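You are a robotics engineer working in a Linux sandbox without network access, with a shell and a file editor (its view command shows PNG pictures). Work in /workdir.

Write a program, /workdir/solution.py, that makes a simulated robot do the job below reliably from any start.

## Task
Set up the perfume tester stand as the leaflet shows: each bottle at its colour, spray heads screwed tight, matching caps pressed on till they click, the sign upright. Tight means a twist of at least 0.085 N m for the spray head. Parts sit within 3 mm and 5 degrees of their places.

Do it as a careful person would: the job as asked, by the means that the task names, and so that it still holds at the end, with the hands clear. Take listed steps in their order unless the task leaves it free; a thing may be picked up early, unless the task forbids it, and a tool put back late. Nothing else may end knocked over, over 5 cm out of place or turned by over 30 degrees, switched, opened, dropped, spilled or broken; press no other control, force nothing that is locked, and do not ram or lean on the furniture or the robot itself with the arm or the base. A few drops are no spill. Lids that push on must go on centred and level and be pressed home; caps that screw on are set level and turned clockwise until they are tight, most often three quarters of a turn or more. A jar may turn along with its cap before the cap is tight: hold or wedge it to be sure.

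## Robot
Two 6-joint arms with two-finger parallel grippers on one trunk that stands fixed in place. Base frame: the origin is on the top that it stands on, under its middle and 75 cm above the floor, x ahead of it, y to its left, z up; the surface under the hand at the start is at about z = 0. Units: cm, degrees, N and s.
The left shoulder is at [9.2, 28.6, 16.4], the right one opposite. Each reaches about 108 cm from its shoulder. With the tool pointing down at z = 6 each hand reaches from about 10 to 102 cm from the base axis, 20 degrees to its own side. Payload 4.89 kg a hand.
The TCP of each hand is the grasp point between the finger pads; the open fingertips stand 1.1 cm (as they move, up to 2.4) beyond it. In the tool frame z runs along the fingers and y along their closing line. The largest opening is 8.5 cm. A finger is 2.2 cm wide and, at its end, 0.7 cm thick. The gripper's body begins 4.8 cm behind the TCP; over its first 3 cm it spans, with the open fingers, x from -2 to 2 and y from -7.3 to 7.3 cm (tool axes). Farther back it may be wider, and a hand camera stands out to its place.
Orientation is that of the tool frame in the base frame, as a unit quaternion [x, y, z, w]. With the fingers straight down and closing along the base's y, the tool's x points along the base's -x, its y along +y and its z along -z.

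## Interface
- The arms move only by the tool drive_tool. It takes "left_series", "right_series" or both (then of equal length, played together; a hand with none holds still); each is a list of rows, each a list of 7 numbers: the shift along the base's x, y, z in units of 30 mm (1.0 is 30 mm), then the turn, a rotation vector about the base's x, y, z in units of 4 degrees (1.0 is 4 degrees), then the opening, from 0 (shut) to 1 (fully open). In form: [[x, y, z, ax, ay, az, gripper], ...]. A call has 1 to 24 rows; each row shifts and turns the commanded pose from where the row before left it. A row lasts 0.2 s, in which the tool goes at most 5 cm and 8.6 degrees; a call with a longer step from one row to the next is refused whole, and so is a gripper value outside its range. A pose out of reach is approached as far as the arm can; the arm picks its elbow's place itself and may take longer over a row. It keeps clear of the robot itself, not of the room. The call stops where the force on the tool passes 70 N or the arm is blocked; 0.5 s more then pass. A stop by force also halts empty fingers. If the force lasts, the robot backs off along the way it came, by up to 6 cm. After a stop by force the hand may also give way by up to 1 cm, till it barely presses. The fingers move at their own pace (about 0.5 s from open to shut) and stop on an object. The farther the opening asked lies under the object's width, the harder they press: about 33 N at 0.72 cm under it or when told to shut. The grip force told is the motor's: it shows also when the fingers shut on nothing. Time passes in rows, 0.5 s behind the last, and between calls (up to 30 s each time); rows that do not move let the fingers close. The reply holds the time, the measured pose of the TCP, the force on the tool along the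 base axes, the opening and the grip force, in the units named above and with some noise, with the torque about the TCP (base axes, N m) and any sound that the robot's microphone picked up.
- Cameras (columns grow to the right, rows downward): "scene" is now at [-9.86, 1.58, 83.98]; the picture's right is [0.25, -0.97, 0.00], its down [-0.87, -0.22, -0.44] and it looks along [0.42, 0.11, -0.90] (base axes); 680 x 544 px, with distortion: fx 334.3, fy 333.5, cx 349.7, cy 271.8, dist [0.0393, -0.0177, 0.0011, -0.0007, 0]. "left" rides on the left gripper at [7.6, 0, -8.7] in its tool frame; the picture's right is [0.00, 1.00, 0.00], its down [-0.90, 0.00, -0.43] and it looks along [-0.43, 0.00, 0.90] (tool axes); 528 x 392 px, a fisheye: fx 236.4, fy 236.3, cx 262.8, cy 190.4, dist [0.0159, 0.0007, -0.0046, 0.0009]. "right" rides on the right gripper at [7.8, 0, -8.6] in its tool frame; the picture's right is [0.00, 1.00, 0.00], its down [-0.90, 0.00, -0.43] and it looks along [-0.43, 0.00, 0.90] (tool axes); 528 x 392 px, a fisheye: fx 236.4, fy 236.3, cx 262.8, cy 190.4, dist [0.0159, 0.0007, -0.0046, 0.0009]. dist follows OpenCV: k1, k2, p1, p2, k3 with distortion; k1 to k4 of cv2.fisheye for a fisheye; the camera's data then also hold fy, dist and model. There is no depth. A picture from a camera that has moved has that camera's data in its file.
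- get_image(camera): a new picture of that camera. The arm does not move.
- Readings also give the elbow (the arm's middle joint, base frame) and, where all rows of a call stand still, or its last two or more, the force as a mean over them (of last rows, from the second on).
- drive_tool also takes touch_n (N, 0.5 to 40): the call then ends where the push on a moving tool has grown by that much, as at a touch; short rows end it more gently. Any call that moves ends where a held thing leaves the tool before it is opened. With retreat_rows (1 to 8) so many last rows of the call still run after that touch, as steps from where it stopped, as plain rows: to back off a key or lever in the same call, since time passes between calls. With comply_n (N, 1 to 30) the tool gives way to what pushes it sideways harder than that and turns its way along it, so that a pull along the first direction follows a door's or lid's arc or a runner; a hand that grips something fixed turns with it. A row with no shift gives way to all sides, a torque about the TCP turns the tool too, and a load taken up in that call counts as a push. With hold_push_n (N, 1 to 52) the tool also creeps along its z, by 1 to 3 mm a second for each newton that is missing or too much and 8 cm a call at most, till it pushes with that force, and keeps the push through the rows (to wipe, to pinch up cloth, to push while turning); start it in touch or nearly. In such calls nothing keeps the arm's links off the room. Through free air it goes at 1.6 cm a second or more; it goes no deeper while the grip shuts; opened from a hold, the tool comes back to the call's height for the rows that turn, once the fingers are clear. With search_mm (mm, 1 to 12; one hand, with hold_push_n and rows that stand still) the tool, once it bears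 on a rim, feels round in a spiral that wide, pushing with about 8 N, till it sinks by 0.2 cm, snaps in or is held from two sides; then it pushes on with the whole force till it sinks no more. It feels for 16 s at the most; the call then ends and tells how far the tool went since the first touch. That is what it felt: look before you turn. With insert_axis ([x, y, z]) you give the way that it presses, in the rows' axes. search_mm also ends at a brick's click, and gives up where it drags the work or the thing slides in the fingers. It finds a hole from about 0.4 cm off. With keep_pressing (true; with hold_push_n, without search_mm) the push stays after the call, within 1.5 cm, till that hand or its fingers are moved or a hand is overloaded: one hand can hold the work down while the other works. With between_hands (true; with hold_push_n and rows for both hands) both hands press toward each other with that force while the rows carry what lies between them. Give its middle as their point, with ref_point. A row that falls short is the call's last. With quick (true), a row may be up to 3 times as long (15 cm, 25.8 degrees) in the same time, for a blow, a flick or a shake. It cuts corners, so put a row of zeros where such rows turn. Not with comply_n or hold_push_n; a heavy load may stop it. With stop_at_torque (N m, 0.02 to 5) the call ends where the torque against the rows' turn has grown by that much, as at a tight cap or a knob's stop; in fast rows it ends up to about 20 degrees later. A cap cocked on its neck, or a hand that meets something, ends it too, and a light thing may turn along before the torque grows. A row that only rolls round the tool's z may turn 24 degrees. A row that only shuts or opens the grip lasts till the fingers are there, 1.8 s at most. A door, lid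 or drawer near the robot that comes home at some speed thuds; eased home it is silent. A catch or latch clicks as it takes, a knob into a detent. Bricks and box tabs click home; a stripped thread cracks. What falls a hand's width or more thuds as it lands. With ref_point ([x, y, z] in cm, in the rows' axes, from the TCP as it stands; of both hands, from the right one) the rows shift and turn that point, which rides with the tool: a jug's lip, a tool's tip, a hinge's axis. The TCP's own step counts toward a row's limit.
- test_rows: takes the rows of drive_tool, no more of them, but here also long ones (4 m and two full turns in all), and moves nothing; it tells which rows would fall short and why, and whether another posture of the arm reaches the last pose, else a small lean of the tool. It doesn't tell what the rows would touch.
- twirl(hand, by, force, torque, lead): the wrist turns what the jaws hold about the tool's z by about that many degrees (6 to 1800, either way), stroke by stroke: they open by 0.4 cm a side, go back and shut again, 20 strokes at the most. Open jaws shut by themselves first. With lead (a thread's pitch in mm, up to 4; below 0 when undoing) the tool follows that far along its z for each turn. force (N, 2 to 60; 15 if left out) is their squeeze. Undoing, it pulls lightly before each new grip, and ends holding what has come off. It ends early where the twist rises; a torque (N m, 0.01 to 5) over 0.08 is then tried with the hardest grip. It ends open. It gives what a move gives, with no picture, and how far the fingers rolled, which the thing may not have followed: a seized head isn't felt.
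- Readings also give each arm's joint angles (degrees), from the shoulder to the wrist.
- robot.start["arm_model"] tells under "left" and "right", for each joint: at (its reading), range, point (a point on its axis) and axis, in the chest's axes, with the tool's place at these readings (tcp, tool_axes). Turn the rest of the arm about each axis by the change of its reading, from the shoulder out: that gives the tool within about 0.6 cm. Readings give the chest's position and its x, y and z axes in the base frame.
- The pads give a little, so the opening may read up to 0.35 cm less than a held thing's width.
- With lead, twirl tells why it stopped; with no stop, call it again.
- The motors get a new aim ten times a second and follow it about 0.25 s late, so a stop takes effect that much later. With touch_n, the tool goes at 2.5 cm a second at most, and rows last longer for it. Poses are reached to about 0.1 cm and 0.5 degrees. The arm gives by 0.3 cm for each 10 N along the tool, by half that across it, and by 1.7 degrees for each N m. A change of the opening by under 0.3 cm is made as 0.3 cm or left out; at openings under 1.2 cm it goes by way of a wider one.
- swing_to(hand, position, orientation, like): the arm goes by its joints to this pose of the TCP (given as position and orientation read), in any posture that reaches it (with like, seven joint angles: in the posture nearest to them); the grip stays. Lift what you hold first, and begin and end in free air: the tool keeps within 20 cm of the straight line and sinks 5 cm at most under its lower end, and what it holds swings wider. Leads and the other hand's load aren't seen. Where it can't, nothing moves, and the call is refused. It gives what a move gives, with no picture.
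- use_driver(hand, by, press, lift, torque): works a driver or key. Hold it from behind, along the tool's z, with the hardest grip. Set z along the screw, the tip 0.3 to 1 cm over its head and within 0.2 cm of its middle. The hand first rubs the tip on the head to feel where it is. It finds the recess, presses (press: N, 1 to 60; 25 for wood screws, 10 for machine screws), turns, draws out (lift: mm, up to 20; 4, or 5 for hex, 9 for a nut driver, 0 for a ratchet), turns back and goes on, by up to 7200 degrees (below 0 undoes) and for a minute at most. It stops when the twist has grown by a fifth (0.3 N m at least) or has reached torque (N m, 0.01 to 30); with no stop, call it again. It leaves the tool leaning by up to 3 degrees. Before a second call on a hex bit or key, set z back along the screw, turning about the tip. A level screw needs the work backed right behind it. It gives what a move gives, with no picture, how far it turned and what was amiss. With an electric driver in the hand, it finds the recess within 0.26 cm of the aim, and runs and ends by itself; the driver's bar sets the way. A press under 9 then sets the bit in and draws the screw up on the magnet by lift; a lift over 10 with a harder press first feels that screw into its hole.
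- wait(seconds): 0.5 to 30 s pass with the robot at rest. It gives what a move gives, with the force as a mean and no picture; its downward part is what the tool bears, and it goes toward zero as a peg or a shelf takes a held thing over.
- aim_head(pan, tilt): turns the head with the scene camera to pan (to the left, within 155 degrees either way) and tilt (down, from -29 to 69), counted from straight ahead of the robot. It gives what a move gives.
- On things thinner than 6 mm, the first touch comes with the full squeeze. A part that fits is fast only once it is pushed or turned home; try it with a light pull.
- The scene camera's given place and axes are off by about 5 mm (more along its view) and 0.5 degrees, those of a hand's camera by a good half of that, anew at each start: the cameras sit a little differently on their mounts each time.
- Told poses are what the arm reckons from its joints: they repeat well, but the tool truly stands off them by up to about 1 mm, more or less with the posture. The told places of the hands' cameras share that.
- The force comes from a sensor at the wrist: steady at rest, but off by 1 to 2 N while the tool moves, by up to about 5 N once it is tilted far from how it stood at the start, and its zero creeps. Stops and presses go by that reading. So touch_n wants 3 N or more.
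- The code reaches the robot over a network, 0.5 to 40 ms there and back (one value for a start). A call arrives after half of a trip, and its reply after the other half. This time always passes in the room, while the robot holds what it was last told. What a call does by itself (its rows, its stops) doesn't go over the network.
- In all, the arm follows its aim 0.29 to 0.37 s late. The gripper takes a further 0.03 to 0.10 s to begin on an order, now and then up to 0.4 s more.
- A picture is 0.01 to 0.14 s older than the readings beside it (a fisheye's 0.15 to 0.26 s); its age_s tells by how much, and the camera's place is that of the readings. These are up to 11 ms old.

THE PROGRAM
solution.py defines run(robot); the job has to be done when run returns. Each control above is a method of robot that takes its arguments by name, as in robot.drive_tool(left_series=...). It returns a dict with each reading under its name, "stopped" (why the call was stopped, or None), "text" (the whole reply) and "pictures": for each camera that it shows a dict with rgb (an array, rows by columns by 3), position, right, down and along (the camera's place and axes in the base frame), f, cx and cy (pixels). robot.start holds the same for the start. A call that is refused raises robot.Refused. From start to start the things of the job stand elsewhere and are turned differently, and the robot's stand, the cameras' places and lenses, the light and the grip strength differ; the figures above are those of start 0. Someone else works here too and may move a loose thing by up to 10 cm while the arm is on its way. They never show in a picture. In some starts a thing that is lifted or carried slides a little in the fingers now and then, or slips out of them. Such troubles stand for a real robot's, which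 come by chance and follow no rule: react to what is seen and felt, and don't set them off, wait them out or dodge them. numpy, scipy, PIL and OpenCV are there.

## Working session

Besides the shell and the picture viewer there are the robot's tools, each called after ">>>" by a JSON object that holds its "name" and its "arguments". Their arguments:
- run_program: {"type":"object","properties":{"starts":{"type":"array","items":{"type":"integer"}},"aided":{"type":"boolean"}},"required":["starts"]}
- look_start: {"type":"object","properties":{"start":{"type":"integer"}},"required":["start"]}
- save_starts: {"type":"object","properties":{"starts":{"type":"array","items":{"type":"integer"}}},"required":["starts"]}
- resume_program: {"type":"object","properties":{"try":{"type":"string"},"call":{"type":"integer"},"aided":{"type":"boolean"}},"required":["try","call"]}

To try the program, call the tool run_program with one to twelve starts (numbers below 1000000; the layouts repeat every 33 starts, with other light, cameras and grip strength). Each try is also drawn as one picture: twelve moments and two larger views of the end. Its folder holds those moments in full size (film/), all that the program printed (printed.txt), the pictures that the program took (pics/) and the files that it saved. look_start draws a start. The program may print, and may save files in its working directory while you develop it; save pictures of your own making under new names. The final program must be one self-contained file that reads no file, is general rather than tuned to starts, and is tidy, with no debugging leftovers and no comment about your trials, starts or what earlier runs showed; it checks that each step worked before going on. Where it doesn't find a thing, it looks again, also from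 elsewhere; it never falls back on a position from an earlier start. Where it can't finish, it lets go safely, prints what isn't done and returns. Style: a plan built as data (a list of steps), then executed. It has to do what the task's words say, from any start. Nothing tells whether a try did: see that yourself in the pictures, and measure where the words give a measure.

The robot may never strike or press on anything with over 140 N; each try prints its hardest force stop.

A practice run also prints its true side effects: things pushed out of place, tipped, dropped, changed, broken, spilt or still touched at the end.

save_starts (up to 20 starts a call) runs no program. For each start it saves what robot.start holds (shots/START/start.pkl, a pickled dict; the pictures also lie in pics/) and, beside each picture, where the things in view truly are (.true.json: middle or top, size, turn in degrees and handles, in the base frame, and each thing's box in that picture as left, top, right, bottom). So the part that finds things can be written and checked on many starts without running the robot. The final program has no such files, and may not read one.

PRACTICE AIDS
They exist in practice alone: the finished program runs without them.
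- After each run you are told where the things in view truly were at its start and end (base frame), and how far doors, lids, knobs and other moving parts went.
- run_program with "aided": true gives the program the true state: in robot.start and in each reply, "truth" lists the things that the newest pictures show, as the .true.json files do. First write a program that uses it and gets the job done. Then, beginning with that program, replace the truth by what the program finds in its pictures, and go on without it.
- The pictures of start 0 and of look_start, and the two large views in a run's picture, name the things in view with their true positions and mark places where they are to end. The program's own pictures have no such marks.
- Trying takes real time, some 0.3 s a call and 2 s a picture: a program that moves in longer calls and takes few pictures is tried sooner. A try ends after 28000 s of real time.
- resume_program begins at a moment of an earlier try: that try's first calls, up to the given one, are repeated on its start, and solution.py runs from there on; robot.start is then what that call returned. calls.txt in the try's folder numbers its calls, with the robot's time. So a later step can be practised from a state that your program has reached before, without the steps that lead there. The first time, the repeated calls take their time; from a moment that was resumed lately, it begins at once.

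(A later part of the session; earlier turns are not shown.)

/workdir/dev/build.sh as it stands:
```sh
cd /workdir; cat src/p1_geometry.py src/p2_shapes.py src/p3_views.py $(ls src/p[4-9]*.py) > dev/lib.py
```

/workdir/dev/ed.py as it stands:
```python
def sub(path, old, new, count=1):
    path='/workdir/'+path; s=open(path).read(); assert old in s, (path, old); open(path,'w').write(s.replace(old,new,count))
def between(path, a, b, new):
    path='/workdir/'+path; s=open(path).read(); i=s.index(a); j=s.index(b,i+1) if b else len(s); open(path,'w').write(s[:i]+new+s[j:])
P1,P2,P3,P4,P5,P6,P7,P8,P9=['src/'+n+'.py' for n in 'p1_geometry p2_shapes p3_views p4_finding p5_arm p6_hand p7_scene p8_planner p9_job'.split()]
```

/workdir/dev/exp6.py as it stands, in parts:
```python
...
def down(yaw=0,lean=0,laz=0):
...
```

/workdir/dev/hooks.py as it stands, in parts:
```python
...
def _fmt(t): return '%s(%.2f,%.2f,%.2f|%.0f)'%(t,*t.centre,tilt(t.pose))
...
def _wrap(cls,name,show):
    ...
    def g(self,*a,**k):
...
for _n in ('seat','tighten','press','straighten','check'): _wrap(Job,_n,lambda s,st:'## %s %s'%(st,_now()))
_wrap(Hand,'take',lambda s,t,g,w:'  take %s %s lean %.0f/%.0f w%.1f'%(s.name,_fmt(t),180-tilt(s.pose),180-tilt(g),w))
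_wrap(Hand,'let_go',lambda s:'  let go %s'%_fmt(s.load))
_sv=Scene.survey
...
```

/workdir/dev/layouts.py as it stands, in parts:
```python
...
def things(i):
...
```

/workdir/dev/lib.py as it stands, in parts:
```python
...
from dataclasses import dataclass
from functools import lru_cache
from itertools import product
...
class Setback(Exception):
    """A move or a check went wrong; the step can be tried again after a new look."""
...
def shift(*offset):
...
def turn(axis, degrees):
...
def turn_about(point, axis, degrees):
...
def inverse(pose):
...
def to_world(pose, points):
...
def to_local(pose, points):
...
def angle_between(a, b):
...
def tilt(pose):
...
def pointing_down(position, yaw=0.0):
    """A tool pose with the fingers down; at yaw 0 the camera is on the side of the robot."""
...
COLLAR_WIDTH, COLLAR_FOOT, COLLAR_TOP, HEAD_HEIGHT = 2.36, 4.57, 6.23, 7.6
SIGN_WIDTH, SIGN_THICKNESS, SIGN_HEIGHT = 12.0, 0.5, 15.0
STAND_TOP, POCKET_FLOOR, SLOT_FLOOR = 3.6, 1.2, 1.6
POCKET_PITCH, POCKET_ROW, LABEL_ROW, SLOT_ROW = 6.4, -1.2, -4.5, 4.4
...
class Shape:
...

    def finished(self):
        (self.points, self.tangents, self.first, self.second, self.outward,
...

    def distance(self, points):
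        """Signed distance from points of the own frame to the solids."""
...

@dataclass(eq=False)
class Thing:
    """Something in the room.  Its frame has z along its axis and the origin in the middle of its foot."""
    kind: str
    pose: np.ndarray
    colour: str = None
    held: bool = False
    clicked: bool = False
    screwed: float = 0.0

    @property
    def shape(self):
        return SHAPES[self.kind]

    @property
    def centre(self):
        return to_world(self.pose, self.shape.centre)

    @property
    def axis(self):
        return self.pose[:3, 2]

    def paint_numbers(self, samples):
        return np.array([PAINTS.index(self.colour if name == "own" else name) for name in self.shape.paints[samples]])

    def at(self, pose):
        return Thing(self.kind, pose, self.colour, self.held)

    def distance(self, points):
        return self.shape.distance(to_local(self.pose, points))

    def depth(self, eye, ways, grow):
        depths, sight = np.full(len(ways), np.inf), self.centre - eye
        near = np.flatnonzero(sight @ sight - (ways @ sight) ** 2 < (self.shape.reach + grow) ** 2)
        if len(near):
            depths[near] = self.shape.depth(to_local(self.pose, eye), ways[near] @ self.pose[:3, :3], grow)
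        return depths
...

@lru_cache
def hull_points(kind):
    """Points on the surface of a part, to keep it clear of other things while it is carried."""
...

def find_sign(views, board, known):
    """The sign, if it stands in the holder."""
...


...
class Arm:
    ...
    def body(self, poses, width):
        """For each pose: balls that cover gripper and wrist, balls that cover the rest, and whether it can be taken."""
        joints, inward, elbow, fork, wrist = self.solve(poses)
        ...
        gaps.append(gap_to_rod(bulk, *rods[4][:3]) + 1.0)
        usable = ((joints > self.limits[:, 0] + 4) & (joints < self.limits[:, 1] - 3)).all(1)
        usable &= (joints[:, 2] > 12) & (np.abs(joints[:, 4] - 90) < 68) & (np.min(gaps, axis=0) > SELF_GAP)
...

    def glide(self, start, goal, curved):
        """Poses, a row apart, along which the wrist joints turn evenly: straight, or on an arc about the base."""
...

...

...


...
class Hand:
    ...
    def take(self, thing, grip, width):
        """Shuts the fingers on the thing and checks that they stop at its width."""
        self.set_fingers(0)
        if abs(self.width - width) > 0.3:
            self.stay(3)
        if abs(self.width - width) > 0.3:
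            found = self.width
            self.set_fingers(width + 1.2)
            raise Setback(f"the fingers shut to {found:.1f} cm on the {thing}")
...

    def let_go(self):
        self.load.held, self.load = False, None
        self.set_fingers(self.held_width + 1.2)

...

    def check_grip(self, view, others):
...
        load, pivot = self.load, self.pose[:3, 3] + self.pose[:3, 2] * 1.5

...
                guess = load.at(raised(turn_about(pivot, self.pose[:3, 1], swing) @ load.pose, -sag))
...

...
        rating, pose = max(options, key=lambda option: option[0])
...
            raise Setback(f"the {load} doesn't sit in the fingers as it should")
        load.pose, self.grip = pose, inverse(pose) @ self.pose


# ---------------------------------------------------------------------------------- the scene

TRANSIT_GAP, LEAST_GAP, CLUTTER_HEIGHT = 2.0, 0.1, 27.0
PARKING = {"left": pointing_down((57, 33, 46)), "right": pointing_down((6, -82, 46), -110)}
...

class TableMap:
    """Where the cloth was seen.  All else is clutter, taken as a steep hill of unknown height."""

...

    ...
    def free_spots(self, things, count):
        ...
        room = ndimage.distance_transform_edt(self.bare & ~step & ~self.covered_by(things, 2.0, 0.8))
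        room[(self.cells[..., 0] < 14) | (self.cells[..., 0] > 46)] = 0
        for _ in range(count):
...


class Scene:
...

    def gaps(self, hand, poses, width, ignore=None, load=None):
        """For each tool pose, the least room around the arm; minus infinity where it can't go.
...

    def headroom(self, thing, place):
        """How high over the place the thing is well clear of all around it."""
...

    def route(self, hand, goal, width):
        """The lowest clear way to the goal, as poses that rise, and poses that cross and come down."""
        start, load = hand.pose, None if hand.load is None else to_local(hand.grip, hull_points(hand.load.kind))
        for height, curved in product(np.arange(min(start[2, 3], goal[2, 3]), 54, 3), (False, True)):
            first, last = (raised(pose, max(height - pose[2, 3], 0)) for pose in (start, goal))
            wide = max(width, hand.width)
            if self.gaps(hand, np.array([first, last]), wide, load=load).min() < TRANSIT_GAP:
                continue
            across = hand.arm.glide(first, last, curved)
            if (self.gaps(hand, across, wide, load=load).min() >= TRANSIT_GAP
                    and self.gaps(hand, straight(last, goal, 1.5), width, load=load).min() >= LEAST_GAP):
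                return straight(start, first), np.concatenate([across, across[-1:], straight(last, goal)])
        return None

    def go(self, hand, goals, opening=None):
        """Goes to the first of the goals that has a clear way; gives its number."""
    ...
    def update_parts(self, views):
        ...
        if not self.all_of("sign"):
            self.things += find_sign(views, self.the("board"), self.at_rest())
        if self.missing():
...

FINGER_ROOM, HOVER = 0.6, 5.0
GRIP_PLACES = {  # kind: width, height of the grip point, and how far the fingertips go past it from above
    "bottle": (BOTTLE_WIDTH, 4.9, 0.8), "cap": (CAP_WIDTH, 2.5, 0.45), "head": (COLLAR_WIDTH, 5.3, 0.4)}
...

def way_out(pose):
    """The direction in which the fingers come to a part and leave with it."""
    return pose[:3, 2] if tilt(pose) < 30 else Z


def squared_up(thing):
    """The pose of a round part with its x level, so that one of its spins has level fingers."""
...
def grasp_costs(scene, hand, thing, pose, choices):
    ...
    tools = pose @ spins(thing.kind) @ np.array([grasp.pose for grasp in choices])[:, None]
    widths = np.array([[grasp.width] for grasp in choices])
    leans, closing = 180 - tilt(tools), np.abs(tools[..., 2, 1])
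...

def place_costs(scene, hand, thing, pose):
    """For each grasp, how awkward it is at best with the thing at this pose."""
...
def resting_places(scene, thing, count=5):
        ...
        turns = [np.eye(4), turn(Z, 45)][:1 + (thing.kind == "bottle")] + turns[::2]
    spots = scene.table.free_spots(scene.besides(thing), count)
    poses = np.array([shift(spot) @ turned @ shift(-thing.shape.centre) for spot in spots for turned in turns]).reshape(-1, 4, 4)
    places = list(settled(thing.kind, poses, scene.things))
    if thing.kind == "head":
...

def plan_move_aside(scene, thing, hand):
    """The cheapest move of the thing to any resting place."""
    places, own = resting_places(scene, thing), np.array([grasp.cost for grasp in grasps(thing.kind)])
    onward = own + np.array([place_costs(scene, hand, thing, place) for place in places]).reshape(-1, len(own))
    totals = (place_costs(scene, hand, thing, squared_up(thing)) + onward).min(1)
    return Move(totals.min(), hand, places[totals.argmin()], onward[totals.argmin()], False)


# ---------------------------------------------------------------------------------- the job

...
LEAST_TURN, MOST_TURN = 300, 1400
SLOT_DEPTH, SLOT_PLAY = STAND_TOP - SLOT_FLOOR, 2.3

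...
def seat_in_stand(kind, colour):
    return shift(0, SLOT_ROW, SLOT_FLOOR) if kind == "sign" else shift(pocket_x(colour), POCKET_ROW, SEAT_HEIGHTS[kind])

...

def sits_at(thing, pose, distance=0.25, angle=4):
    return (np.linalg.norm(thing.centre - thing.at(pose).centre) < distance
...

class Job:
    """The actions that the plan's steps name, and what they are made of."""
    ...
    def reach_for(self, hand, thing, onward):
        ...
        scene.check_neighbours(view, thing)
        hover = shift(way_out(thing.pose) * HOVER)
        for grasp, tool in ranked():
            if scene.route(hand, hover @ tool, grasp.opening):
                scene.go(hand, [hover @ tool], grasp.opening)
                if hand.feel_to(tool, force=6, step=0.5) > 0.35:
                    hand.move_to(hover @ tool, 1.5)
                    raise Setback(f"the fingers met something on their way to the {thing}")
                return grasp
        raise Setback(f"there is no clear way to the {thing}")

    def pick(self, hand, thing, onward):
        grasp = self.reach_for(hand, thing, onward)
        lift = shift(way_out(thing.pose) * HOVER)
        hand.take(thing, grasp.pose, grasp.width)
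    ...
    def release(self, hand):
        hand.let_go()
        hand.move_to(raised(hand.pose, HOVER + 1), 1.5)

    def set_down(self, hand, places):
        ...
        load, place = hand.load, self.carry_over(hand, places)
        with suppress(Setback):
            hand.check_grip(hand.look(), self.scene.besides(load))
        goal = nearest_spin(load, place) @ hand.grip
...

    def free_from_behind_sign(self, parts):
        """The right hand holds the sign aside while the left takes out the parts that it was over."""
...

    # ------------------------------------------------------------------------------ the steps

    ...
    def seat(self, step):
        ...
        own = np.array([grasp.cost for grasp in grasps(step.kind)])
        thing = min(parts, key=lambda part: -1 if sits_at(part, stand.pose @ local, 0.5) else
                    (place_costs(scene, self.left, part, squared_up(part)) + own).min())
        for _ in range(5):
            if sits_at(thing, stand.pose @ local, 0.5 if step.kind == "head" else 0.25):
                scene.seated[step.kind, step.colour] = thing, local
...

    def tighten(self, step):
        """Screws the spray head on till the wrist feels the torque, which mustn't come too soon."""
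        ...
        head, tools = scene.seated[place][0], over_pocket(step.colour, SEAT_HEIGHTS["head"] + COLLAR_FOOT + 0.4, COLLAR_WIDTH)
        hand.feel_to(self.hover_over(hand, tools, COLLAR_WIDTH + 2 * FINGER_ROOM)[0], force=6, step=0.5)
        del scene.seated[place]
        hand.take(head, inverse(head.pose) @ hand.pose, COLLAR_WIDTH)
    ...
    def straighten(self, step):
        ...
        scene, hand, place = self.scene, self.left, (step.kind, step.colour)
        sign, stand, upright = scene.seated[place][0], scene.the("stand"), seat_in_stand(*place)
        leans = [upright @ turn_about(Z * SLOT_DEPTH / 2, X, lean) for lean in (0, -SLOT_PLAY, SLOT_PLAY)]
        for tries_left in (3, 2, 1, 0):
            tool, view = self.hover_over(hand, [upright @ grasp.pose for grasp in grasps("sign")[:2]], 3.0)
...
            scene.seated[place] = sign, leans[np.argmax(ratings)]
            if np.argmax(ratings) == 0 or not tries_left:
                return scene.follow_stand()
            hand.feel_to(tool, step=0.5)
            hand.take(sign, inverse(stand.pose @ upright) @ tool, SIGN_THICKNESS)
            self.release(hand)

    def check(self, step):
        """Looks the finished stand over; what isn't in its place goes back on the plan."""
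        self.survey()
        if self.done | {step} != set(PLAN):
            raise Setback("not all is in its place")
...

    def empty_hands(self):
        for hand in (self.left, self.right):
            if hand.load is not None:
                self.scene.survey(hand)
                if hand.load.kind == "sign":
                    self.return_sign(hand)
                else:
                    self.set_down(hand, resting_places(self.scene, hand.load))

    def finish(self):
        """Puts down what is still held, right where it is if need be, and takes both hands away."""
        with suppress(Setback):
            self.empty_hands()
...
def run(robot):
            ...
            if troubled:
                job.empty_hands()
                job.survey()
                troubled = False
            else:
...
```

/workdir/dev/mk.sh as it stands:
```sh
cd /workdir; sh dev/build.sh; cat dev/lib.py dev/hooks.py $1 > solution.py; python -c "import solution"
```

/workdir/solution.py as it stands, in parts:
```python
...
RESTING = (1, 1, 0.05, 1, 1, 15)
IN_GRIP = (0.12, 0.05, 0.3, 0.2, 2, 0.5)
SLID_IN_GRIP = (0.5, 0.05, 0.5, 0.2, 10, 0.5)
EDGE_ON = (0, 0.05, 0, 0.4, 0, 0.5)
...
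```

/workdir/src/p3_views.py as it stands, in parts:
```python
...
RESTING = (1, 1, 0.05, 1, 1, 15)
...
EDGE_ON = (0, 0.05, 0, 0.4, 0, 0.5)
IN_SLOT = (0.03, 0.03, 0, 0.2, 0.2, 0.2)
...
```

```bash
cd /workdir/dev && python - <<'EOF'
from ed import *
sub(P3,'IN_GRIP = (0.12, 0.05, 0.3, 0.2, 2, 0.5)\nSLID_IN_GRIP','IN_GRIP = (0.08, 0.05, 0.15, 0.2, 1, 0.5)\nSWUNG_IN_GRIP')
between(P6,'    def check_grip',None,'''    def check_grip(self, view, others):
        """Measures how the load really sits in the fingers: much as it was, sagged, or else swung round."""
        load, pivot = self.load, self.pose[:3, 3] + self.pose[:3, 2] * 1.5

        def fits(sags, swings, spread, doubt):
            for sag, swing in product(sags, swings):
                guess = load.at(raised(turn_about(pivot, self.pose[:3, 1], swing) @ load.pose, -sag))
                rating, pose = rated_fit([view], guess, others, spread, (5, 3, 2), self.pose)
                yield rating - doubt, pose

        options = list(fits([0], [0], EDGE_ON if load.kind == "sign" else IN_GRIP, 0))
        if load.kind != "sign":
            options += fits((0.3, 0.6, 0.9, 1.2), [0], IN_GRIP, 0.03)
            if max(rating for rating, _ in options) < 0.45:
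                options += fits((0, 0.5, 1.0), (-12, 0, 12), SWUNG_IN_GRIP, 0.1)
        rating, pose = max(options, key=lambda option: option[0])
        if rating < 0.33:
            raise Setback(f"the {load} doesn't sit in the fingers as it should")
        load.pose, self.grip = pose, inverse(pose) @ self.pose


''')
EOF
cd .. && sh dev/build.sh && cat > dev/tmp.py <<'EOF'
from t_grip import *
for run,n,v,T,h in data:
    r=trial(v,T,h,(0,0))
    if r[0]>0.25 or r[1]>2: print(run,n,h,np.round(r,2),round(support([v],h,T),2))
EOF
cd dev && python tmp.py; cd ..; echo; sed -n '/seat the green spray head t/,$p' runs/017_start1/trace.txt | grep -v "stand d" | cut -c1-130 | head -34; echo; sed -n '/seat the green spray head t/,/seat the pink cap/p' runs/017_start0/trace.txt | cut -c1-130
```

```text
016_start3 11 pink bottle [0.48 0.36] 0.39
017_start1 43 pink cap [ 0.1  10.05] 0.34
017_start1 46 yellow cap [0.31 4.26] 0.33

## seat the green spray head t540/w842
   v29 spray head d [0.03 0.09 0.  ] 0.4 s0.75 err [ 0.13 -0.01 -0.02]
  take left spray head(37.43,10.79,1.98|90) lean 0/90 w3.0
seat the green spray head: the fingers shut to 1.8 cm on the spray head
## surveyed t588/w915 v 37 missing [] sign 1 seated 7
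## seat the green spray head t588/w915
   v37 spray head d [-0.03  0.08  0.  ] 0.2 s0.74 err [ 0.02  0.07 -0.02]
  take left spray head(38.12,10.77,1.98|90) lean 15/90 w3.0
   v38 grip spray head d [ 0.04 -0.01  0.04] [ 0.  -0.  -0.1] s0.60 err [0.13 0.1  0.03]
   . 628.5 {'touch_n': 4} z3.91 F [0.5, -0.5, 1.1] row 7 (left): touch was asked; the commanded pose now lies o
  let go spray head(45.99,-19.98,1.19|90)
   v39 spray head d [0.29 0.22 0.  ] 0.7 s0.73 err [ 0.09  0.02 -0.02]
  take left spray head(46.29,-19.78,1.18|90) lean 30/60 w2.4
   v40 grip spray head d [-0.22  0.03 -0.08] [ 0.  -1.   0.1] s0.60 err [ 0.16 -0.01 -0.16]
  let go spray head(25.67,-19.31,7.12|0)
## tighten the green spray head t663/w1025
  take left spray head(25.61,-19.23,7.20|0) lean 0/0 w2.4
  let go spray head(25.60,-19.22,7.21|0)
   . 692.4 twirl z10.49 F [-0.3, -0.8, 0.4] fingers rolled: 360.0 strokes: 3
   . 728.2 twirl z10.25 F [0.0, -1.4, -0.2] fingers rolled: 309.0 strokes: 4 stopped: the twist at the wrist rose to the torque as
## seat the pink cap t730/w1133
   v42 pink cap d [ 0.03 -0.    0.  ] 0.0 s0.59 err [ 0.1  -0.02  0.01]
  take left pink cap(21.60,26.38,2.71|0) lean 15/15 w3.3
   v43 grip pink cap d [ 0.03  0.04 -0.01] [ 0.   0.3 -0. ] s0.48 err [0.06 0.   0.08]
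  let go pink cap(30.49,-0.66,9.46|0)
## press the pink cap t758/w1172
   . 765.1 {'touch_n': 4} z13.73 F [-0.6, -0.6, 1.5] row 19 (left): touch was asked; the commanded pose now lies 
   . 767.0 {'hold_push_n': 15} z13.70 F [-2.8, 1.5, 13.6]
   . 769.9 {'hold_push_n': 28} z13.59 F [-4.4, 1.7, 27.9] heard: snap snap
## seat the yellow cap t772/w1195
   v45 yellow cap d [-0.02  0.    0.  ] 0.3 s0.75 err [ 0.1  -0.06  0.03]
  take left yellow cap(20.30,6.04,1.63|89) lean 29/60 w3.3
   v46 grip yellow cap d [-0.21  0.05  0.22] [ 0.  -4.3  0. ] s0.60 err [ 0.09  0.06 -0.24]
  let go yellow cap(13.96,-3.01,1.81|0)

## seat the green spray head t500/w812
   v27 spray head d [ 0.05 -0.02 -0.  ] 0.1 s0.77 err [ 0.15 -0.07 -0.02]
  take left spray head(38.65,14.03,1.98|90) lean 0/90 w3.0
   v28 grip spray head d [ 0.07 -0.03  0.22] [ 0.  -0.  -0.1] s0.54 err [-0.03  0.15 -0.17]
  let go spray head(15.94,-1.02,1.07|90)
   v29 spray head d [ 0.05 -0.23  0.  ] 0.4 s0.75 err [ 0.15 -0.03 -0.02]
  take left spray head(16.05,-1.23,1.18|90) lean 30/60 w2.4
   v30 grip spray head d [0.02 0.06 0.16] [-0.   0.2  0. ] s0.58 err [ 0.05 -0.12  0.03]
   v30 stand d [-0.03  0.07  0.  ] 0.1 s0.83 err [ 0.1  -0.03  0.  ]
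   v31 grip spray head d [0.01 0.03 0.05] [-0.   0.1  0. ] s0.66 err [ 0.14 -0.14  0.  ]
   v31 stand d [-0.01  0.04  0.  ] 0.0 s0.84 err [0.1  0.01 0.  ]
   . 568.6 {'touch_n': 5} z10.61 F [0.1, -0.1, -1.0] row 23 (left): touch was asked; the commanded pose now lies 
   . 573.7 {'hold_push_n': 5, 'search_mm': 3} z9.89 F [0.2, -0.5, -0.9] the left went: [0.1, -0.1, -0.71] row 3 (left): it sank an
  let go spray head(18.04,-16.67,7.29|1)
## tighten the green spray head t578/w940
tighten the green spray head: the left hand has no clear way
## surveyed t599/w968 v 39 missing [] sign 1 seated 8
## tighten the green spray head t599/w968
   v39 stand d [0.02 0.02 0.  ] 0.0 s0.86 err [ 0.14 -0.09  0.  ]
  take left spray head(18.02,-16.61,7.20|0) lean 0/0 w2.4
  let go spray head(18.06,-16.69,7.21|0)
   . 629.6 twirl z10.51 F [0.9, -1.4, -0.3] fingers rolled: 360.0 strokes: 3
   . 664.2 twirl z10.13 F [1.3, -0.5, 0.2] fingers rolled: 309.0 strokes: 4 stopped: the twist at the wrist rose to the torque ask
## seat the pink cap t666/w1073
```

```bash
cd /workdir && grep "v11 grip" runs/016_start3/trace.txt; cat >> dev/offline.py <<'EOF'
def saved(run,n=10):
    import glob
    d=pickle.load(open(glob.glob('/workdir/runs/%s*/scene%d.pkl'%(run,n))[0],'rb')); r=FakeRobot(); r.start.update(d['start'])
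    s=Scene(r); s.things=[Thing(k,P,c) for k,c,P in d['things']]; s.table.bare,s.table.room=d['bare'],d['room']
    for k,h in s.hands.items(): h.pose=PARKING[k]
    return s
EOF
cat > dev/tmp.py <<'EOF'
from offline import *
from rv import get,crop,mont
s=saved('017_start2'); t=s.the('bottle','yellow'); print(t.centre,t.axis)
for o in s.things:
    if o is not t and o.kind not in FIXTURES and np.linalg.norm(o.centre-t.centre)<12: print(o,o.centre,o.axis)
for name,h in s.hands.items():
    if name=='right': s.hands['left'].pose=PARKING['left']
    c=place_costs(s,h,t,t.pose); print(name,np.isfinite(c).sum())
    keep=s.things
    for o in keep:
        if o is not t and np.linalg.norm(o.centre-t.centre)<18:
            s.things=[x for x in keep if x is not o]; c=place_costs(s,h,t,t.pose); print('   without',o,np.isfinite(c).sum(),end='')
    s.things=keep; print()
v,T,_=get('017_start2',6); b=[x for x in T if x.kind=='stand']; v.close=False
mont([crop(v,[o for o in s.things if o.kind not in FIXTURES],s.things,t.centre,half=100,mask=False)],1,1)
EOF
cd dev && python tmp.py
```

```text
   v11 grip pink bottle d [ 0.03 -0.04  0.36] [-0.   0.1 -0.1] s0.76 err [-0.05  0.11  0.02]
[26.07 45.04  1.8 ] [-0.28  0.96  0.  ]
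blue cap [21.01 42.82  1.63] [-0.24  0.97 -0.  ]
spray head [34.12 44.57  1.18] [-0.41 -0.91 -0.  ]
left 0
   without green bottle 0   without pink cap 0   without blue cap 1   without spray head 0
right 0
   without green bottle 0   without pink cap 0   without blue cap 2   without spray head 0
```

View /workdir/view/a.png

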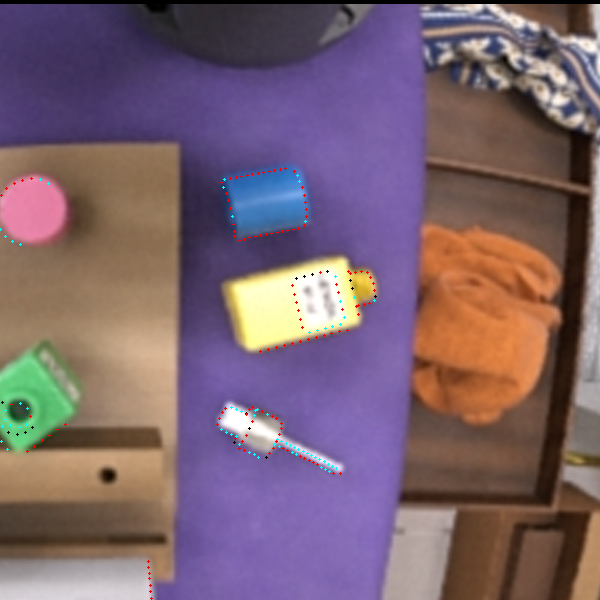

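```bash
cd /workdir/dev && python - <<'EOF'
from ed import *
# grip check: straight slides only
sub(P3,'SWUNG_IN_GRIP = (0.5, 0.05, 0.5, 0.2, 10, 0.5)\n','')
between(P6,'    def check_grip',None,'''    def check_grip(self, view, others):
        """Measures how the load really sits in the fingers: much as it did, or slid down."""
        load, options = self.load, []
        spread, sags = (EDGE_ON, [0]) if load.kind == "sign" else (IN_GRIP, (0, 0.3, 0.6, 0.9, 1.2))
        for sag in sags:
            rating, pose = rated_fit([view], load.at(raised(load.pose, -sag)), others, spread, (5, 3, 2), self.pose)
            options.append((rating - 0.03 * (sag > 0), pose))
        rating, pose = max(options, key=lambda option: option[0])
        if rating < 0.24:
            raise Setback(f"the {load} doesn't sit in the fingers as it should")
        load.pose, self.grip = pose, inverse(pose) @ self.pose


''')
sub(P6,'''    def let_go(self):
        self.load.held, self.load = False, None
        self.set_fingers(self.held_width + 1.2)''','''    def let_go(self, opening):
        self.load.held, self.load = False, None
        self.set_fingers(opening)''')
sub(P6,'''        self.set_fingers(0)
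        if abs(self.width - width) > 0.3:
            self.stay(3)
        if abs(self.width - width) > 0.3:
            found = self.width
            self.set_fingers(width + 1.2)''','''        opening = self.opening
        self.set_fingers(0)
        if abs(self.width - width) > 0.3:
            self.stay(3)
        if abs(self.width - width) > 0.3:
            found = self.width
            self.set_fingers(opening)''')
# margins
between(P5,'        usable = ((joints','    def glide','''        angles = np.column_stack([joints - self.limits[:, 0] - 4, self.limits[:, 1] - 3 - joints, joints[:, 2] - 12,
                                  68 - np.abs(joints[:, 4] - 90)])
        spare = np.minimum(angles.min(1) / 2, np.min(gaps, axis=0) - SELF_GAP)
        return np.concatenate([gripper, wrists], axis=1), np.concatenate([balls_along(*rod) for rod in rods], axis=1), spare

''')
sub(P5,'"""For each pose: balls that cover gripper and wrist, balls that cover the rest, and whether it can be taken."""','"""For each pose: balls that cover gripper and wrist, balls that cover the rest, and the room to its own limits."""')
between(P7,'    def gaps(','    def headroom','''    def gaps(self, hand, poses, width, ignore=None, load=None, leeway=0.0):
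        """For each tool pose, the least room around the hand; minus infinity where the robot itself is in the way.

        The load is given as points in the tool's frame.  The leeway narrows the margins to the robot itself.
        """
        near, links, spare = hand.arm.body(poses, width)
        usable = spare > -leeway
        gaps, poses, near, links = np.full(len(poses), -np.inf), poses[usable], near[usable], links[usable]
        near[..., 3] += 0.03 * np.maximum(np.linalg.norm(near[..., :3] - poses[:, None, :3, 3], axis=2) - 3, 0)
        bulk = np.concatenate([near[:, (near[:1, :, 3] > 1.5).any(0)], links], axis=1)
        if load is not None:
            near = np.concatenate([near, np.pad(to_world(poses, load), ((0, 0), (0, 0), (0, 1)))], axis=1)
        centres = near[..., :3]
        room = self.table.distance(centres)
        for thing in self.besides(ignore, hand.load):
            close = ((centres - thing.centre) ** 2).sum(2) < (thing.shape.reach + near[..., 3] + 2 * TRANSIT_GAP) ** 2
            room[close] = np.minimum(room[close], thing.distance(centres[close]))
        other = self.other(hand)
        theirs = np.concatenate(other.arm.body(other.pose[None], other.width)[:2], axis=1)[0]
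        theirs = np.vstack([theirs[theirs[:, 3] > 1.5], [*to_world(other.pose, -4 * Z), 8]])
        apart = np.linalg.norm(bulk[:, :, None, :3] - theirs[:, :3], axis=3) - bulk[..., 3:] - theirs[:, 3]
        spare = np.min([apart.min((1, 2)) - 2.5, (self.mast.distance(centres) - near[..., 3]).min(1) - 1.5,
                        (self.mast.distance(links[..., :3]) - links[..., 3]).min(1) - 0.3], axis=0)
        gaps[usable] = np.where(spare > -leeway, (room - near[..., 3]).min(1), -np.inf)
        return gaps

    def opening_for(self, hand, tool, width, thing):
        """An opening that leaves the fingers about as much room outside as inside."""
        poses = np.array([shift(way_out(thing.pose) * height) @ tool for height in (0, 1, 3)])
        roomy = (room for room in (0.7, 0.55, 0.4) if self.gaps(hand, poses, width + 2 * room, thing, leeway=2).min() > room - 0.2)
        return width + 2 * next(roomy, FINGER_ROOM)

''')
between(P7,'    def route(','    def go(','''    def route(self, hand, goal, width):
        """The lowest clear way to the goal, as poses that rise, and poses that cross and come down."""
        start, wide = hand.pose, max(width, hand.width)
        load = None if hand.load is None else to_local(hand.grip, hull_points(hand.load.kind))
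        for leeway, height, curved in product((0, 0.8), np.arange(min(start[2, 3], goal[2, 3]), 54, 3), (False, True)):
            first, last = (raised(pose, max(height - pose[2, 3], 0)) for pose in (start, goal))
            gaps = partial(self.gaps, hand, load=load, leeway=leeway)
            if gaps(np.array([first, last]), wide).min() < TRANSIT_GAP:
                continue
            across = hand.arm.glide(first, last, curved)
            if gaps(across, wide).min() >= TRANSIT_GAP and gaps(straight(last, goal, 1.5), width).min() >= LEAST_GAP:
                return straight(start, first), np.concatenate([across, across[-1:], straight(last, goal)])
        return None

''')
sub(P1,'from functools import lru_cache','from functools import lru_cache, partial')
sub(P7,'TRANSIT_GAP, LEAST_GAP, CLUTTER_HEIGHT = 2.0, 0.1, 27.0','TRANSIT_GAP, LEAST_GAP, FINGER_ROOM, CLUTTER_HEIGHT = 2.0, 0.1, 0.3, 27.0')
sub(P7,'(self.cells[..., 0] < 14)','(self.cells[..., 0] < 16)')
sub(P7,'''class TableMap:''','''def way_out(pose):
    """The direction in which the fingers come to a part and leave with it."""
    return pose[:3, 2] if tilt(pose) < 30 else Z


class TableMap:''')
between(P8,'def way_out','def squared_up','')
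between(P8,'FINGER_ROOM, HOVER','GRIP_PLACES','HOVER = 5.0\n')
between(P8,'@dataclass(eq=False)\nclass Grasp','@lru_cache\ndef spins','''@dataclass(eq=False)
class Grasp:
    """A tool pose in a part's frame.  The lean is that of the fingers from the part's axis.

    With a bias the open fingers stand that far toward the part's foot, so that its top is touched first.
    """
    pose: np.ndarray
    width: float
    lean: float
    cost: float = 0.0
    bias: float = 0.0


@lru_cache
def grasps(kind):
    if kind == "sign":
        return [Grasp(pointing_down((x, 0, SIGN_HEIGHT - 0.6), yaw), SIGN_THICKNESS, 0, abs(x) / 4)
                for x, yaw in product((0, -2, 2), (0, 180))]
    (width, height, depth), found = GRIP_PLACES[kind], []
    for lean in range(-165, 181, 15):
        sine, cosine = np.abs([np.sin(np.radians(lean)), np.cos(np.radians(lean))])
        above_table = (width / 2 - 0.28 - 1.1 * cosine) / max(sine, 1e-6)
        deep = depth + 0.5 * sine if above_table < -0.15 else min(depth + 0.5 * sine, above_table)
        for past, cost in ((deep, max(0.3 - deep, 0)), (deep - 0.65, 0.5))[:1 + (sine > 0.9)]:
            pose = shift(Z * height) @ turn(Y, 180 + lean) @ shift(Z * (past - fingertip(width)))
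            found.append(Grasp(pose, width, abs(lean), cost + 0.002 * abs(lean)))
    if kind == "head":  # pinched end to end, beside or over the tube, where no finger fits beside the collar
        length = HEAD_HEIGHT - COLLAR_FOOT
        for side, yaw, aside in product((0, 180), (0, -15, 15), (0, -0.5, 0.5, -1.4, 1.4)):
            past, cost, bias = (0.45, 0.8, 0) if abs(aside) > 1 else (-0.24, 1.2 + abs(aside), 0.3)
            pose = shift(Z * (COLLAR_FOOT + length / 2)) @ turn(X, 90) @ turn(Z, side + yaw) @ shift(aside, 0, past - fingertip(length))
            found.append(Grasp(pose, length, 90, cost + abs(yaw) / 20, bias))
    return found


''')
between(P8,'    widths = np.array([[grasp.width]','def place_costs','''    widths, biases = np.array([(grasp.width, grasp.bias) for grasp in choices]).T
    leans, closing = 180 - tilt(tools), np.abs(tools[..., 2, 1])
    costs = np.where((leans < 72) & (closing < 0.45), 0.008 * leans + closing, np.inf)
    roomiest = np.full(costs.shape, 1.3)
    for (width, bias), height in product(set(zip(widths, biases)), (None, 0, 0.7, 2, 4, 7, 11, 15)):
        left = (costs < np.inf) & ((widths == width) & (biases == bias))[:, None]
        if left.any():
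            opening, rise = (width, 0) if height is None else (width + 2 * FINGER_ROOM + 4 * bias, height)
            gaps = scene.gaps(hand, shift(way_out(pose) * min(rise, HOVER) + Z * max(rise - HOVER, 0)) @ tools[left], opening, thing)
            costs[left] += np.where(gaps < LEAST_GAP, np.inf, 0)
            roomiest[left] = np.minimum(roomiest[left], np.maximum(gaps, 0) + (rise == 0))
    return tools, costs + 1.4 * (1.3 - roomiest) ** 2


''')
between(P8,'def plan_move_aside',None,'''def plan_move_aside(scene, thing, hand):
    """The cheapest move of the thing to any resting place."""
    places, own = resting_places(scene, thing), np.array([grasp.cost for grasp in grasps(thing.kind)])
    onward = np.array([own + place_costs(scene, hand, thing, place) for place in places])
    totals = (place_costs(scene, hand, thing, squared_up(thing)) + onward).min(1)
    return Move(totals.min() + RIGHT_HAND_COST * (hand.name == "right"), hand, places[totals.argmin()], onward[totals.argmin()], False)


''')
sub(P8,'''    spots = scene.table.free_spots(scene.besides(thing), count)
    poses = np.array([shift(spot) @ turned @ shift(-thing.shape.centre) for spot in spots for turned in turns]).reshape(-1, 4, 4)
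''','''    spots = list(scene.table.free_spots(scene.besides(thing), count))
    if not spots:
        raise Setback(f"there is no room to put the {thing} down")
    poses = np.array([shift(spot) @ turned @ shift(-thing.shape.centre) for spot in spots for turned in turns])
''')
# job
between(P9,'        hover = shift(way_out(thing.pose) * HOVER)','    def pick','''        hover = shift(way_out(thing.pose) * HOVER)
        for grasp, tool in ranked():
            tool = shift(-grasp.bias * thing.axis) @ tool
            opening = scene.opening_for(hand, tool, grasp.width + 3 * grasp.bias, thing)
            if scene.route(hand, hover @ tool, opening):
                scene.go(hand, [hover @ tool], opening)
                if hand.feel_to(tool, force=6, step=0.5) > 0.35:
                    hand.move_to(hover @ tool, 1.5)
                    raise Setback(f"the fingers met something on their way to the {thing}")
                return grasp
        raise Setback(f"there is no clear way to the {thing}")

''')
sub(P9,'''        hand.let_go()
        hand.move_to(raised(hand.pose, HOVER + 1), 1.5)''','''        hand.let_go(self.scene.opening_for(hand, hand.pose, hand.held_width + 0.1, hand.load))
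        hand.move_to(raised(hand.pose, HOVER + 1), 1.5)''')
sub(P9,'''        hand.feel_to(self.hover_over(hand, tools, COLLAR_WIDTH + 2 * FINGER_ROOM)[0], force=6, step=0.5)
''','''        hand.feel_to(self.hover_over(hand, tools, COLLAR_WIDTH + 1.2)[0], force=6, step=0.5)
''')
sub(P9,'        hand.let_go()\n        stopped = None','        hand.let_go(COLLAR_WIDTH + 1.2)\n        stopped = None')
between(P9,'    def free_from_behind_sign','    # ------------------------------------------------------------------------------ the steps','''    def move_aside(self, thing, hands):
        """Takes the thing to a free place; tells whether there was a way to."""
        move = min((plan_move_aside(self.scene, thing, hand) for hand in hands), key=lambda move: move.cost)
        if move.cost < np.inf:
            self.pick(move.hand, thing, move.onward)
            self.set_down(move.hand, [move.destination])
        return move.cost < np.inf

    def behind_sign(self):
        """The parts that lie at the foot of the sign's holder."""
        sign = Thing("sign", holder_place(self.scene.the("board")))
        return [part for part in filter(self.scene.loose, self.scene.things)
                if part.kind != "sign" and sign.distance(part.centre) < 4.7 and tilt(part.pose) > 30]

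    def clear_behind_sign(self):
        """The right hand stands the sign aside and holds it while the left takes out what lies at its foot."""
        scene, hand, sign = self.scene, self.right, self.scene.the("sign")
        if hand.load is None:
            self.pick(hand, sign, np.array([grasp.cost for grasp in grasps("sign")]))
            spots = sorted(scene.table.free_spots(scene.besides(sign), 8), key=lambda spot: spot[1])
            scene.go(hand, (shift(spot + 2 * Z) @ turn(Z, yaw) @ hand.grip for spot in spots for yaw in (-90, 0, 180, 90)))
            hand.feel_to(raised(hand.pose, -2.3))
        for _ in range(2):
            for part in self.behind_sign():
                self.move_aside(part, [self.left])
        self.return_sign(hand)

    def make_room(self, thing):
        """Takes a neighbour away, if possible one that alone keeps the fingers from the thing."""
        scene, hands = self.scene, (self.left, self.right)

        def rank(other):
            scene.things.remove(other)
            cost = min(place_costs(scene, hand, thing, squared_up(thing)).min() for hand in hands)
            scene.things.append(other)
            return cost + 3 * (other.kind == "sign"), np.linalg.norm(other.centre - thing.centre)

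        neighbours = [other for other in filter(scene.loose, scene.besides(thing)) if other.distance(thing.centre) < 12]
        for other in sorted(neighbours, key=rank):
            if other.kind != "sign" and self.move_aside(other, hands):
                return
            if other.kind == "sign" and thing in self.behind_sign():
                return self.clear_behind_sign()
        raise Setback(f"there is no room to grasp the {thing}")

    def best_move(self, thing, seat):
        move = plan_moves(self.scene, thing, seat, [self.left])
        if move.cost > 6 * MOVE_COST:
            move = plan_moves(self.scene, thing, seat, [self.left, self.right])
        return move

''')
between(P9,'        for _ in range(5):\n            if sits_at','    def tighten','''        for _ in range(8):
            if sits_at(thing, stand.pose @ local):
                scene.seated[step.kind, step.colour] = thing, local
                return scene.follow_stand()
            move = self.best_move(thing, stand.pose @ local)
            if move.cost == np.inf:
                self.make_room(thing)
                continue
            self.pick(move.hand, thing, move.onward)
            if move.last:
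                self.insert(move.hand, stand, lambda: stand.pose @ local)
                thing.pose = nearest_spin(thing, stand.pose @ local)
            else:
                self.set_down(move.hand, [move.destination])
        raise Setback(f"the {thing} isn't in its place")

''')
sub(P9,'sits_at(part, stand.pose @ local, 0.5)','sits_at(part, stand.pose @ local)')
between(P9,'def sits_at','class Job','''def sits_at(thing, pose):
    """Whether the part is so near its seat that it can only be in it."""
    return np.linalg.norm(thing.centre - thing.at(pose).centre) < 0.45 and angle_between(thing.axis, pose[:3, 2]) < 5


''')
between(P9,'        for tries_left in','    def check','''        for tries_left in (3, 2, 1, 0):
            hand.call("wait", seconds=4)  # it rocks for a while
            tool, view = self.hover_over(hand, [upright @ grasp.pose for grasp in grasps("sign")[:2]], 3.0)
            ratings = [rated_fit([view], sign.at(stand.pose @ lean), scene.besides(sign), IN_SLOT, (4, 2))[0] for lean in leans]
            likeliest = np.argmax([max(ratings[0], 0.35), *ratings[1:]])
            scene.seated[place] = sign, leans[likeliest]
            if likeliest == 0 or not tries_left:
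                return scene.follow_stand()
            hand.feel_to(tool, step=0.5)
            hand.set_fingers(0)
            hand.set_fingers(2.0)
            hand.move_to(raised(tool, HOVER), 1.5)

''')
between(P9,'    def empty_hands','    def finish','''    def empty_hand(self, hand):
        if hand.load is not None and hand.load.kind == "sign":
            self.return_sign(hand)
        elif hand.load is not None:
            self.scene.survey(hand)
            self.set_down(hand, resting_places(self.scene, hand.load))

    def recover(self):
        """Empties the hands and looks around.  A sign that the right hand holds aside stays there till last."""
        self.empty_hand(self.left)
        aside = self.right.load in self.scene.all_of("sign")
        if not aside:
            self.empty_hand(self.right)
        self.survey()
        if aside:
            self.clear_behind_sign()

''')
between(P9,'        with suppress(Setback):\n            self.empty_hands()','def run','''        for hand in (self.left, self.right):
            with suppress(Setback):
                self.empty_hand(hand)
            with suppress(Setback):
                if hand.load is not None:
                    hand.feel_to(raised(hand.pose, 2 - hand.pose[2, 3]))
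                    self.release(hand)
                self.scene.park(hand)


''')
sub(P9,'''                job.empty_hands()
                job.survey()
''','''                job.recover()
''')
between(P4,'def find_sign',None,'''def slot_place(lean=0.0):
    """The pose of the sign in the stand's slot, in the stand's frame."""
    return shift(0, SLOT_ROW, SLOT_FLOOR) @ turn_about(Z * SLOT_DEPTH / 2, X, lean)


def find_sign(views, board, stand, known):
    """The sign, if it stands in the holder or in the slot."""
    poses = [holder_place(board, along, lean) for along, lean in product((0, -1.5, 1.5), (-4, 0, 4))]
    poses += [stand.pose @ slot_place(lean) for lean in (-2, 2)]
    rating, pose = max((rated_fit(views, Thing("sign", pose), known, (1, 0.3, 0.1, 4, 1, 2), (6, 4, 3, 2), pose) for pose in poses),
                       key=lambda option: option[0])
    return [Thing("sign", pose)] if rating > ENOUGH_SUPPORT["sign"] else []


''')
sub(P7,'find_sign(views, self.the("board"), self.at_rest())','find_sign(views, self.the("board"), self.the("stand"), self.at_rest())')
sub(P2,'STAND_TOP, POCKET_FLOOR, SLOT_FLOOR = 3.6, 1.2, 1.6','STAND_TOP, POCKET_FLOOR, SLOT_FLOOR, SLOT_DEPTH = 3.6, 1.2, 1.6, 2.0')
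sub(P9,'SLOT_DEPTH, SLOT_PLAY = STAND_TOP - SLOT_FLOOR, 2.3','SLOT_PLAY = 2.3')
sub(P9,'shift(0, SLOT_ROW, SLOT_FLOOR) if kind','slot_place() if kind')
sub(P9,'''        sign, stand, upright = scene.seated[place][0], scene.the("stand"), seat_in_stand(*place)
        leans = [upright @ turn_about(Z * SLOT_DEPTH / 2, X, lean) for lean in (0, -SLOT_PLAY, SLOT_PLAY)]
''','''        sign, stand = scene.seated[place][0], scene.the("stand")
        leans = [slot_place(lean) for lean in (0, -SLOT_PLAY, SLOT_PLAY)]
''')
sub(P9,'[upright @ grasp.pose for','[slot_place() @ grasp.pose for')
sub('dev/hooks.py',"_wrap(Hand,'let_go',lambda s:","_wrap(Job,'make_room',lambda s,t:'  make room for %s'%_fmt(t))\n_wrap(Hand,'let_go',lambda s,o:")
sub('dev/hooks.py',"lean %.0f/%.0f w%.1f'%(s.name,_fmt(t),180-tilt(s.pose),180-tilt(g),w)","lean %.0f/%.0f w%.1f o%.1f g%s'%(s.name,_fmt(t),180-tilt(s.pose),180-tilt(g),w,s.opening,g[:3,3].round(1))")
EOF
cd .. && sh dev/mk.sh && cat > dev/t_plan.py <<'EOF'
from offline import *
class Dry(Job):
    def __init__(s,scene): s.scene=scene; s.done=set(); s.left,s.right=scene.hands['left'],scene.hands['right']; s.out=''
    def pick(s,hand,t,onward):
        c=place_costs(s.scene,hand,t,squared_up(t))+onward; g=grasps(t.kind)[c.argmin()]; hand.load=t; s.cur=t
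        s.txt='%s%s%s%.1f'%('R' if hand is s.right else '',t.kind[0].upper(),('E' if g.bias else 'e') if 2.9<g.width<3.1 else '/%d:'%g.lean,c.min()); s.cost=c.min()
        if c.min()==np.inf: s.out+=' '+s.txt; raise Setback('pick')
    def set_down(s,hand,places): hand.load.pose=places[0]; s.out+=' %s>%.0f'%(s.txt,tilt(places[0])); hand.load=None
    def insert(s,hand,f,place):
        hand.load.pose=place(); hand.load=None
        if s.cost>2.2 or s.txt[0]=='R': s.out+=' '+s.txt
    def clear_behind_sign(s):
        sign=s.scene.the('sign'); parts=s.behind_sign(); s.scene.things.remove(sign); s.out+=' SIGN('
        for _ in range(2):
            for p in s.behind_sign(): s.move_aside(p,[s.left])
        s.scene.things.append(sign); s.out+=')'
    def make_room(s,t): s.out+=' room[%s]'%t; Job.make_room(s,t)
def sim(s):
    j=Dry(s)
    try:
        for st in PLAN:
            if st.action=='seat': j.seat(st)
            if st.action=='tighten':
                h,l=s.seated['head',st.colour]; s.seated['head',st.colour]=h,l@shift(0,0,-0.6); s.follow_stand()
                T=np.array([s.the('stand').pose@t for t in over_pocket(st.colour,8.37,2.36)])
                if (s.gaps(j.left,T,3.6,h)>0.1).sum()<8: j.out+=' twirl%d'%(s.gaps(j.left,T,3.6,h)>0.1).sum()
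    except Setback as e: j.out+=' FAIL %s: %s'%(st,e)
    return j.out
if __name__=='__main__':
    for a in sys.argv[1:]:
        t0=time.time()
        if ',' in a: i,f=map(int,a.split(',')); s=layout(i,f); s.table=table_from(4)
        else: s=saved(a)
        print(a,sim(s),'%.0fs'%(time.time()-t0),flush=True)
EOF
cd dev && (timeout 560 python t_plan.py 017_start0 017_start1 017_start2 > /tmp/a.txt & timeout 560 python t_plan.py 017_start4 017_start7 017_start9 >/tmp/b.txt; wait; cat /tmp/a.txt /tmp/b.txt)
```

```text
017_start0  H/60:2.6 He4.4>90 H/60:2.6 90s
017_start1  B/60:2.9>0 He4.4>90 H/60:2.6 C/60:2.9>0 57s
017_start2  room[yellow bottle] H/90:0.4>90 room[yellow bottle] FAIL seat the yellow bottle: there is no room to grasp the yellow bottle 49s
017_start4  H/90:4.1>90 H/60:2.6 He4.5>90 H/60:2.6 He4.7>90 H/45:2.6 131s
017_start7  B/60:2.9>0 H/60:2.6 He4.4>90 H/60:2.6 70s
017_start9  He4.4>90 H/60:2.6 room[spray head] SIGN( HE1.9>90 HE2.1>90) H/60:2.6 H/90:4.0>90 H/60:2.6 152s
```

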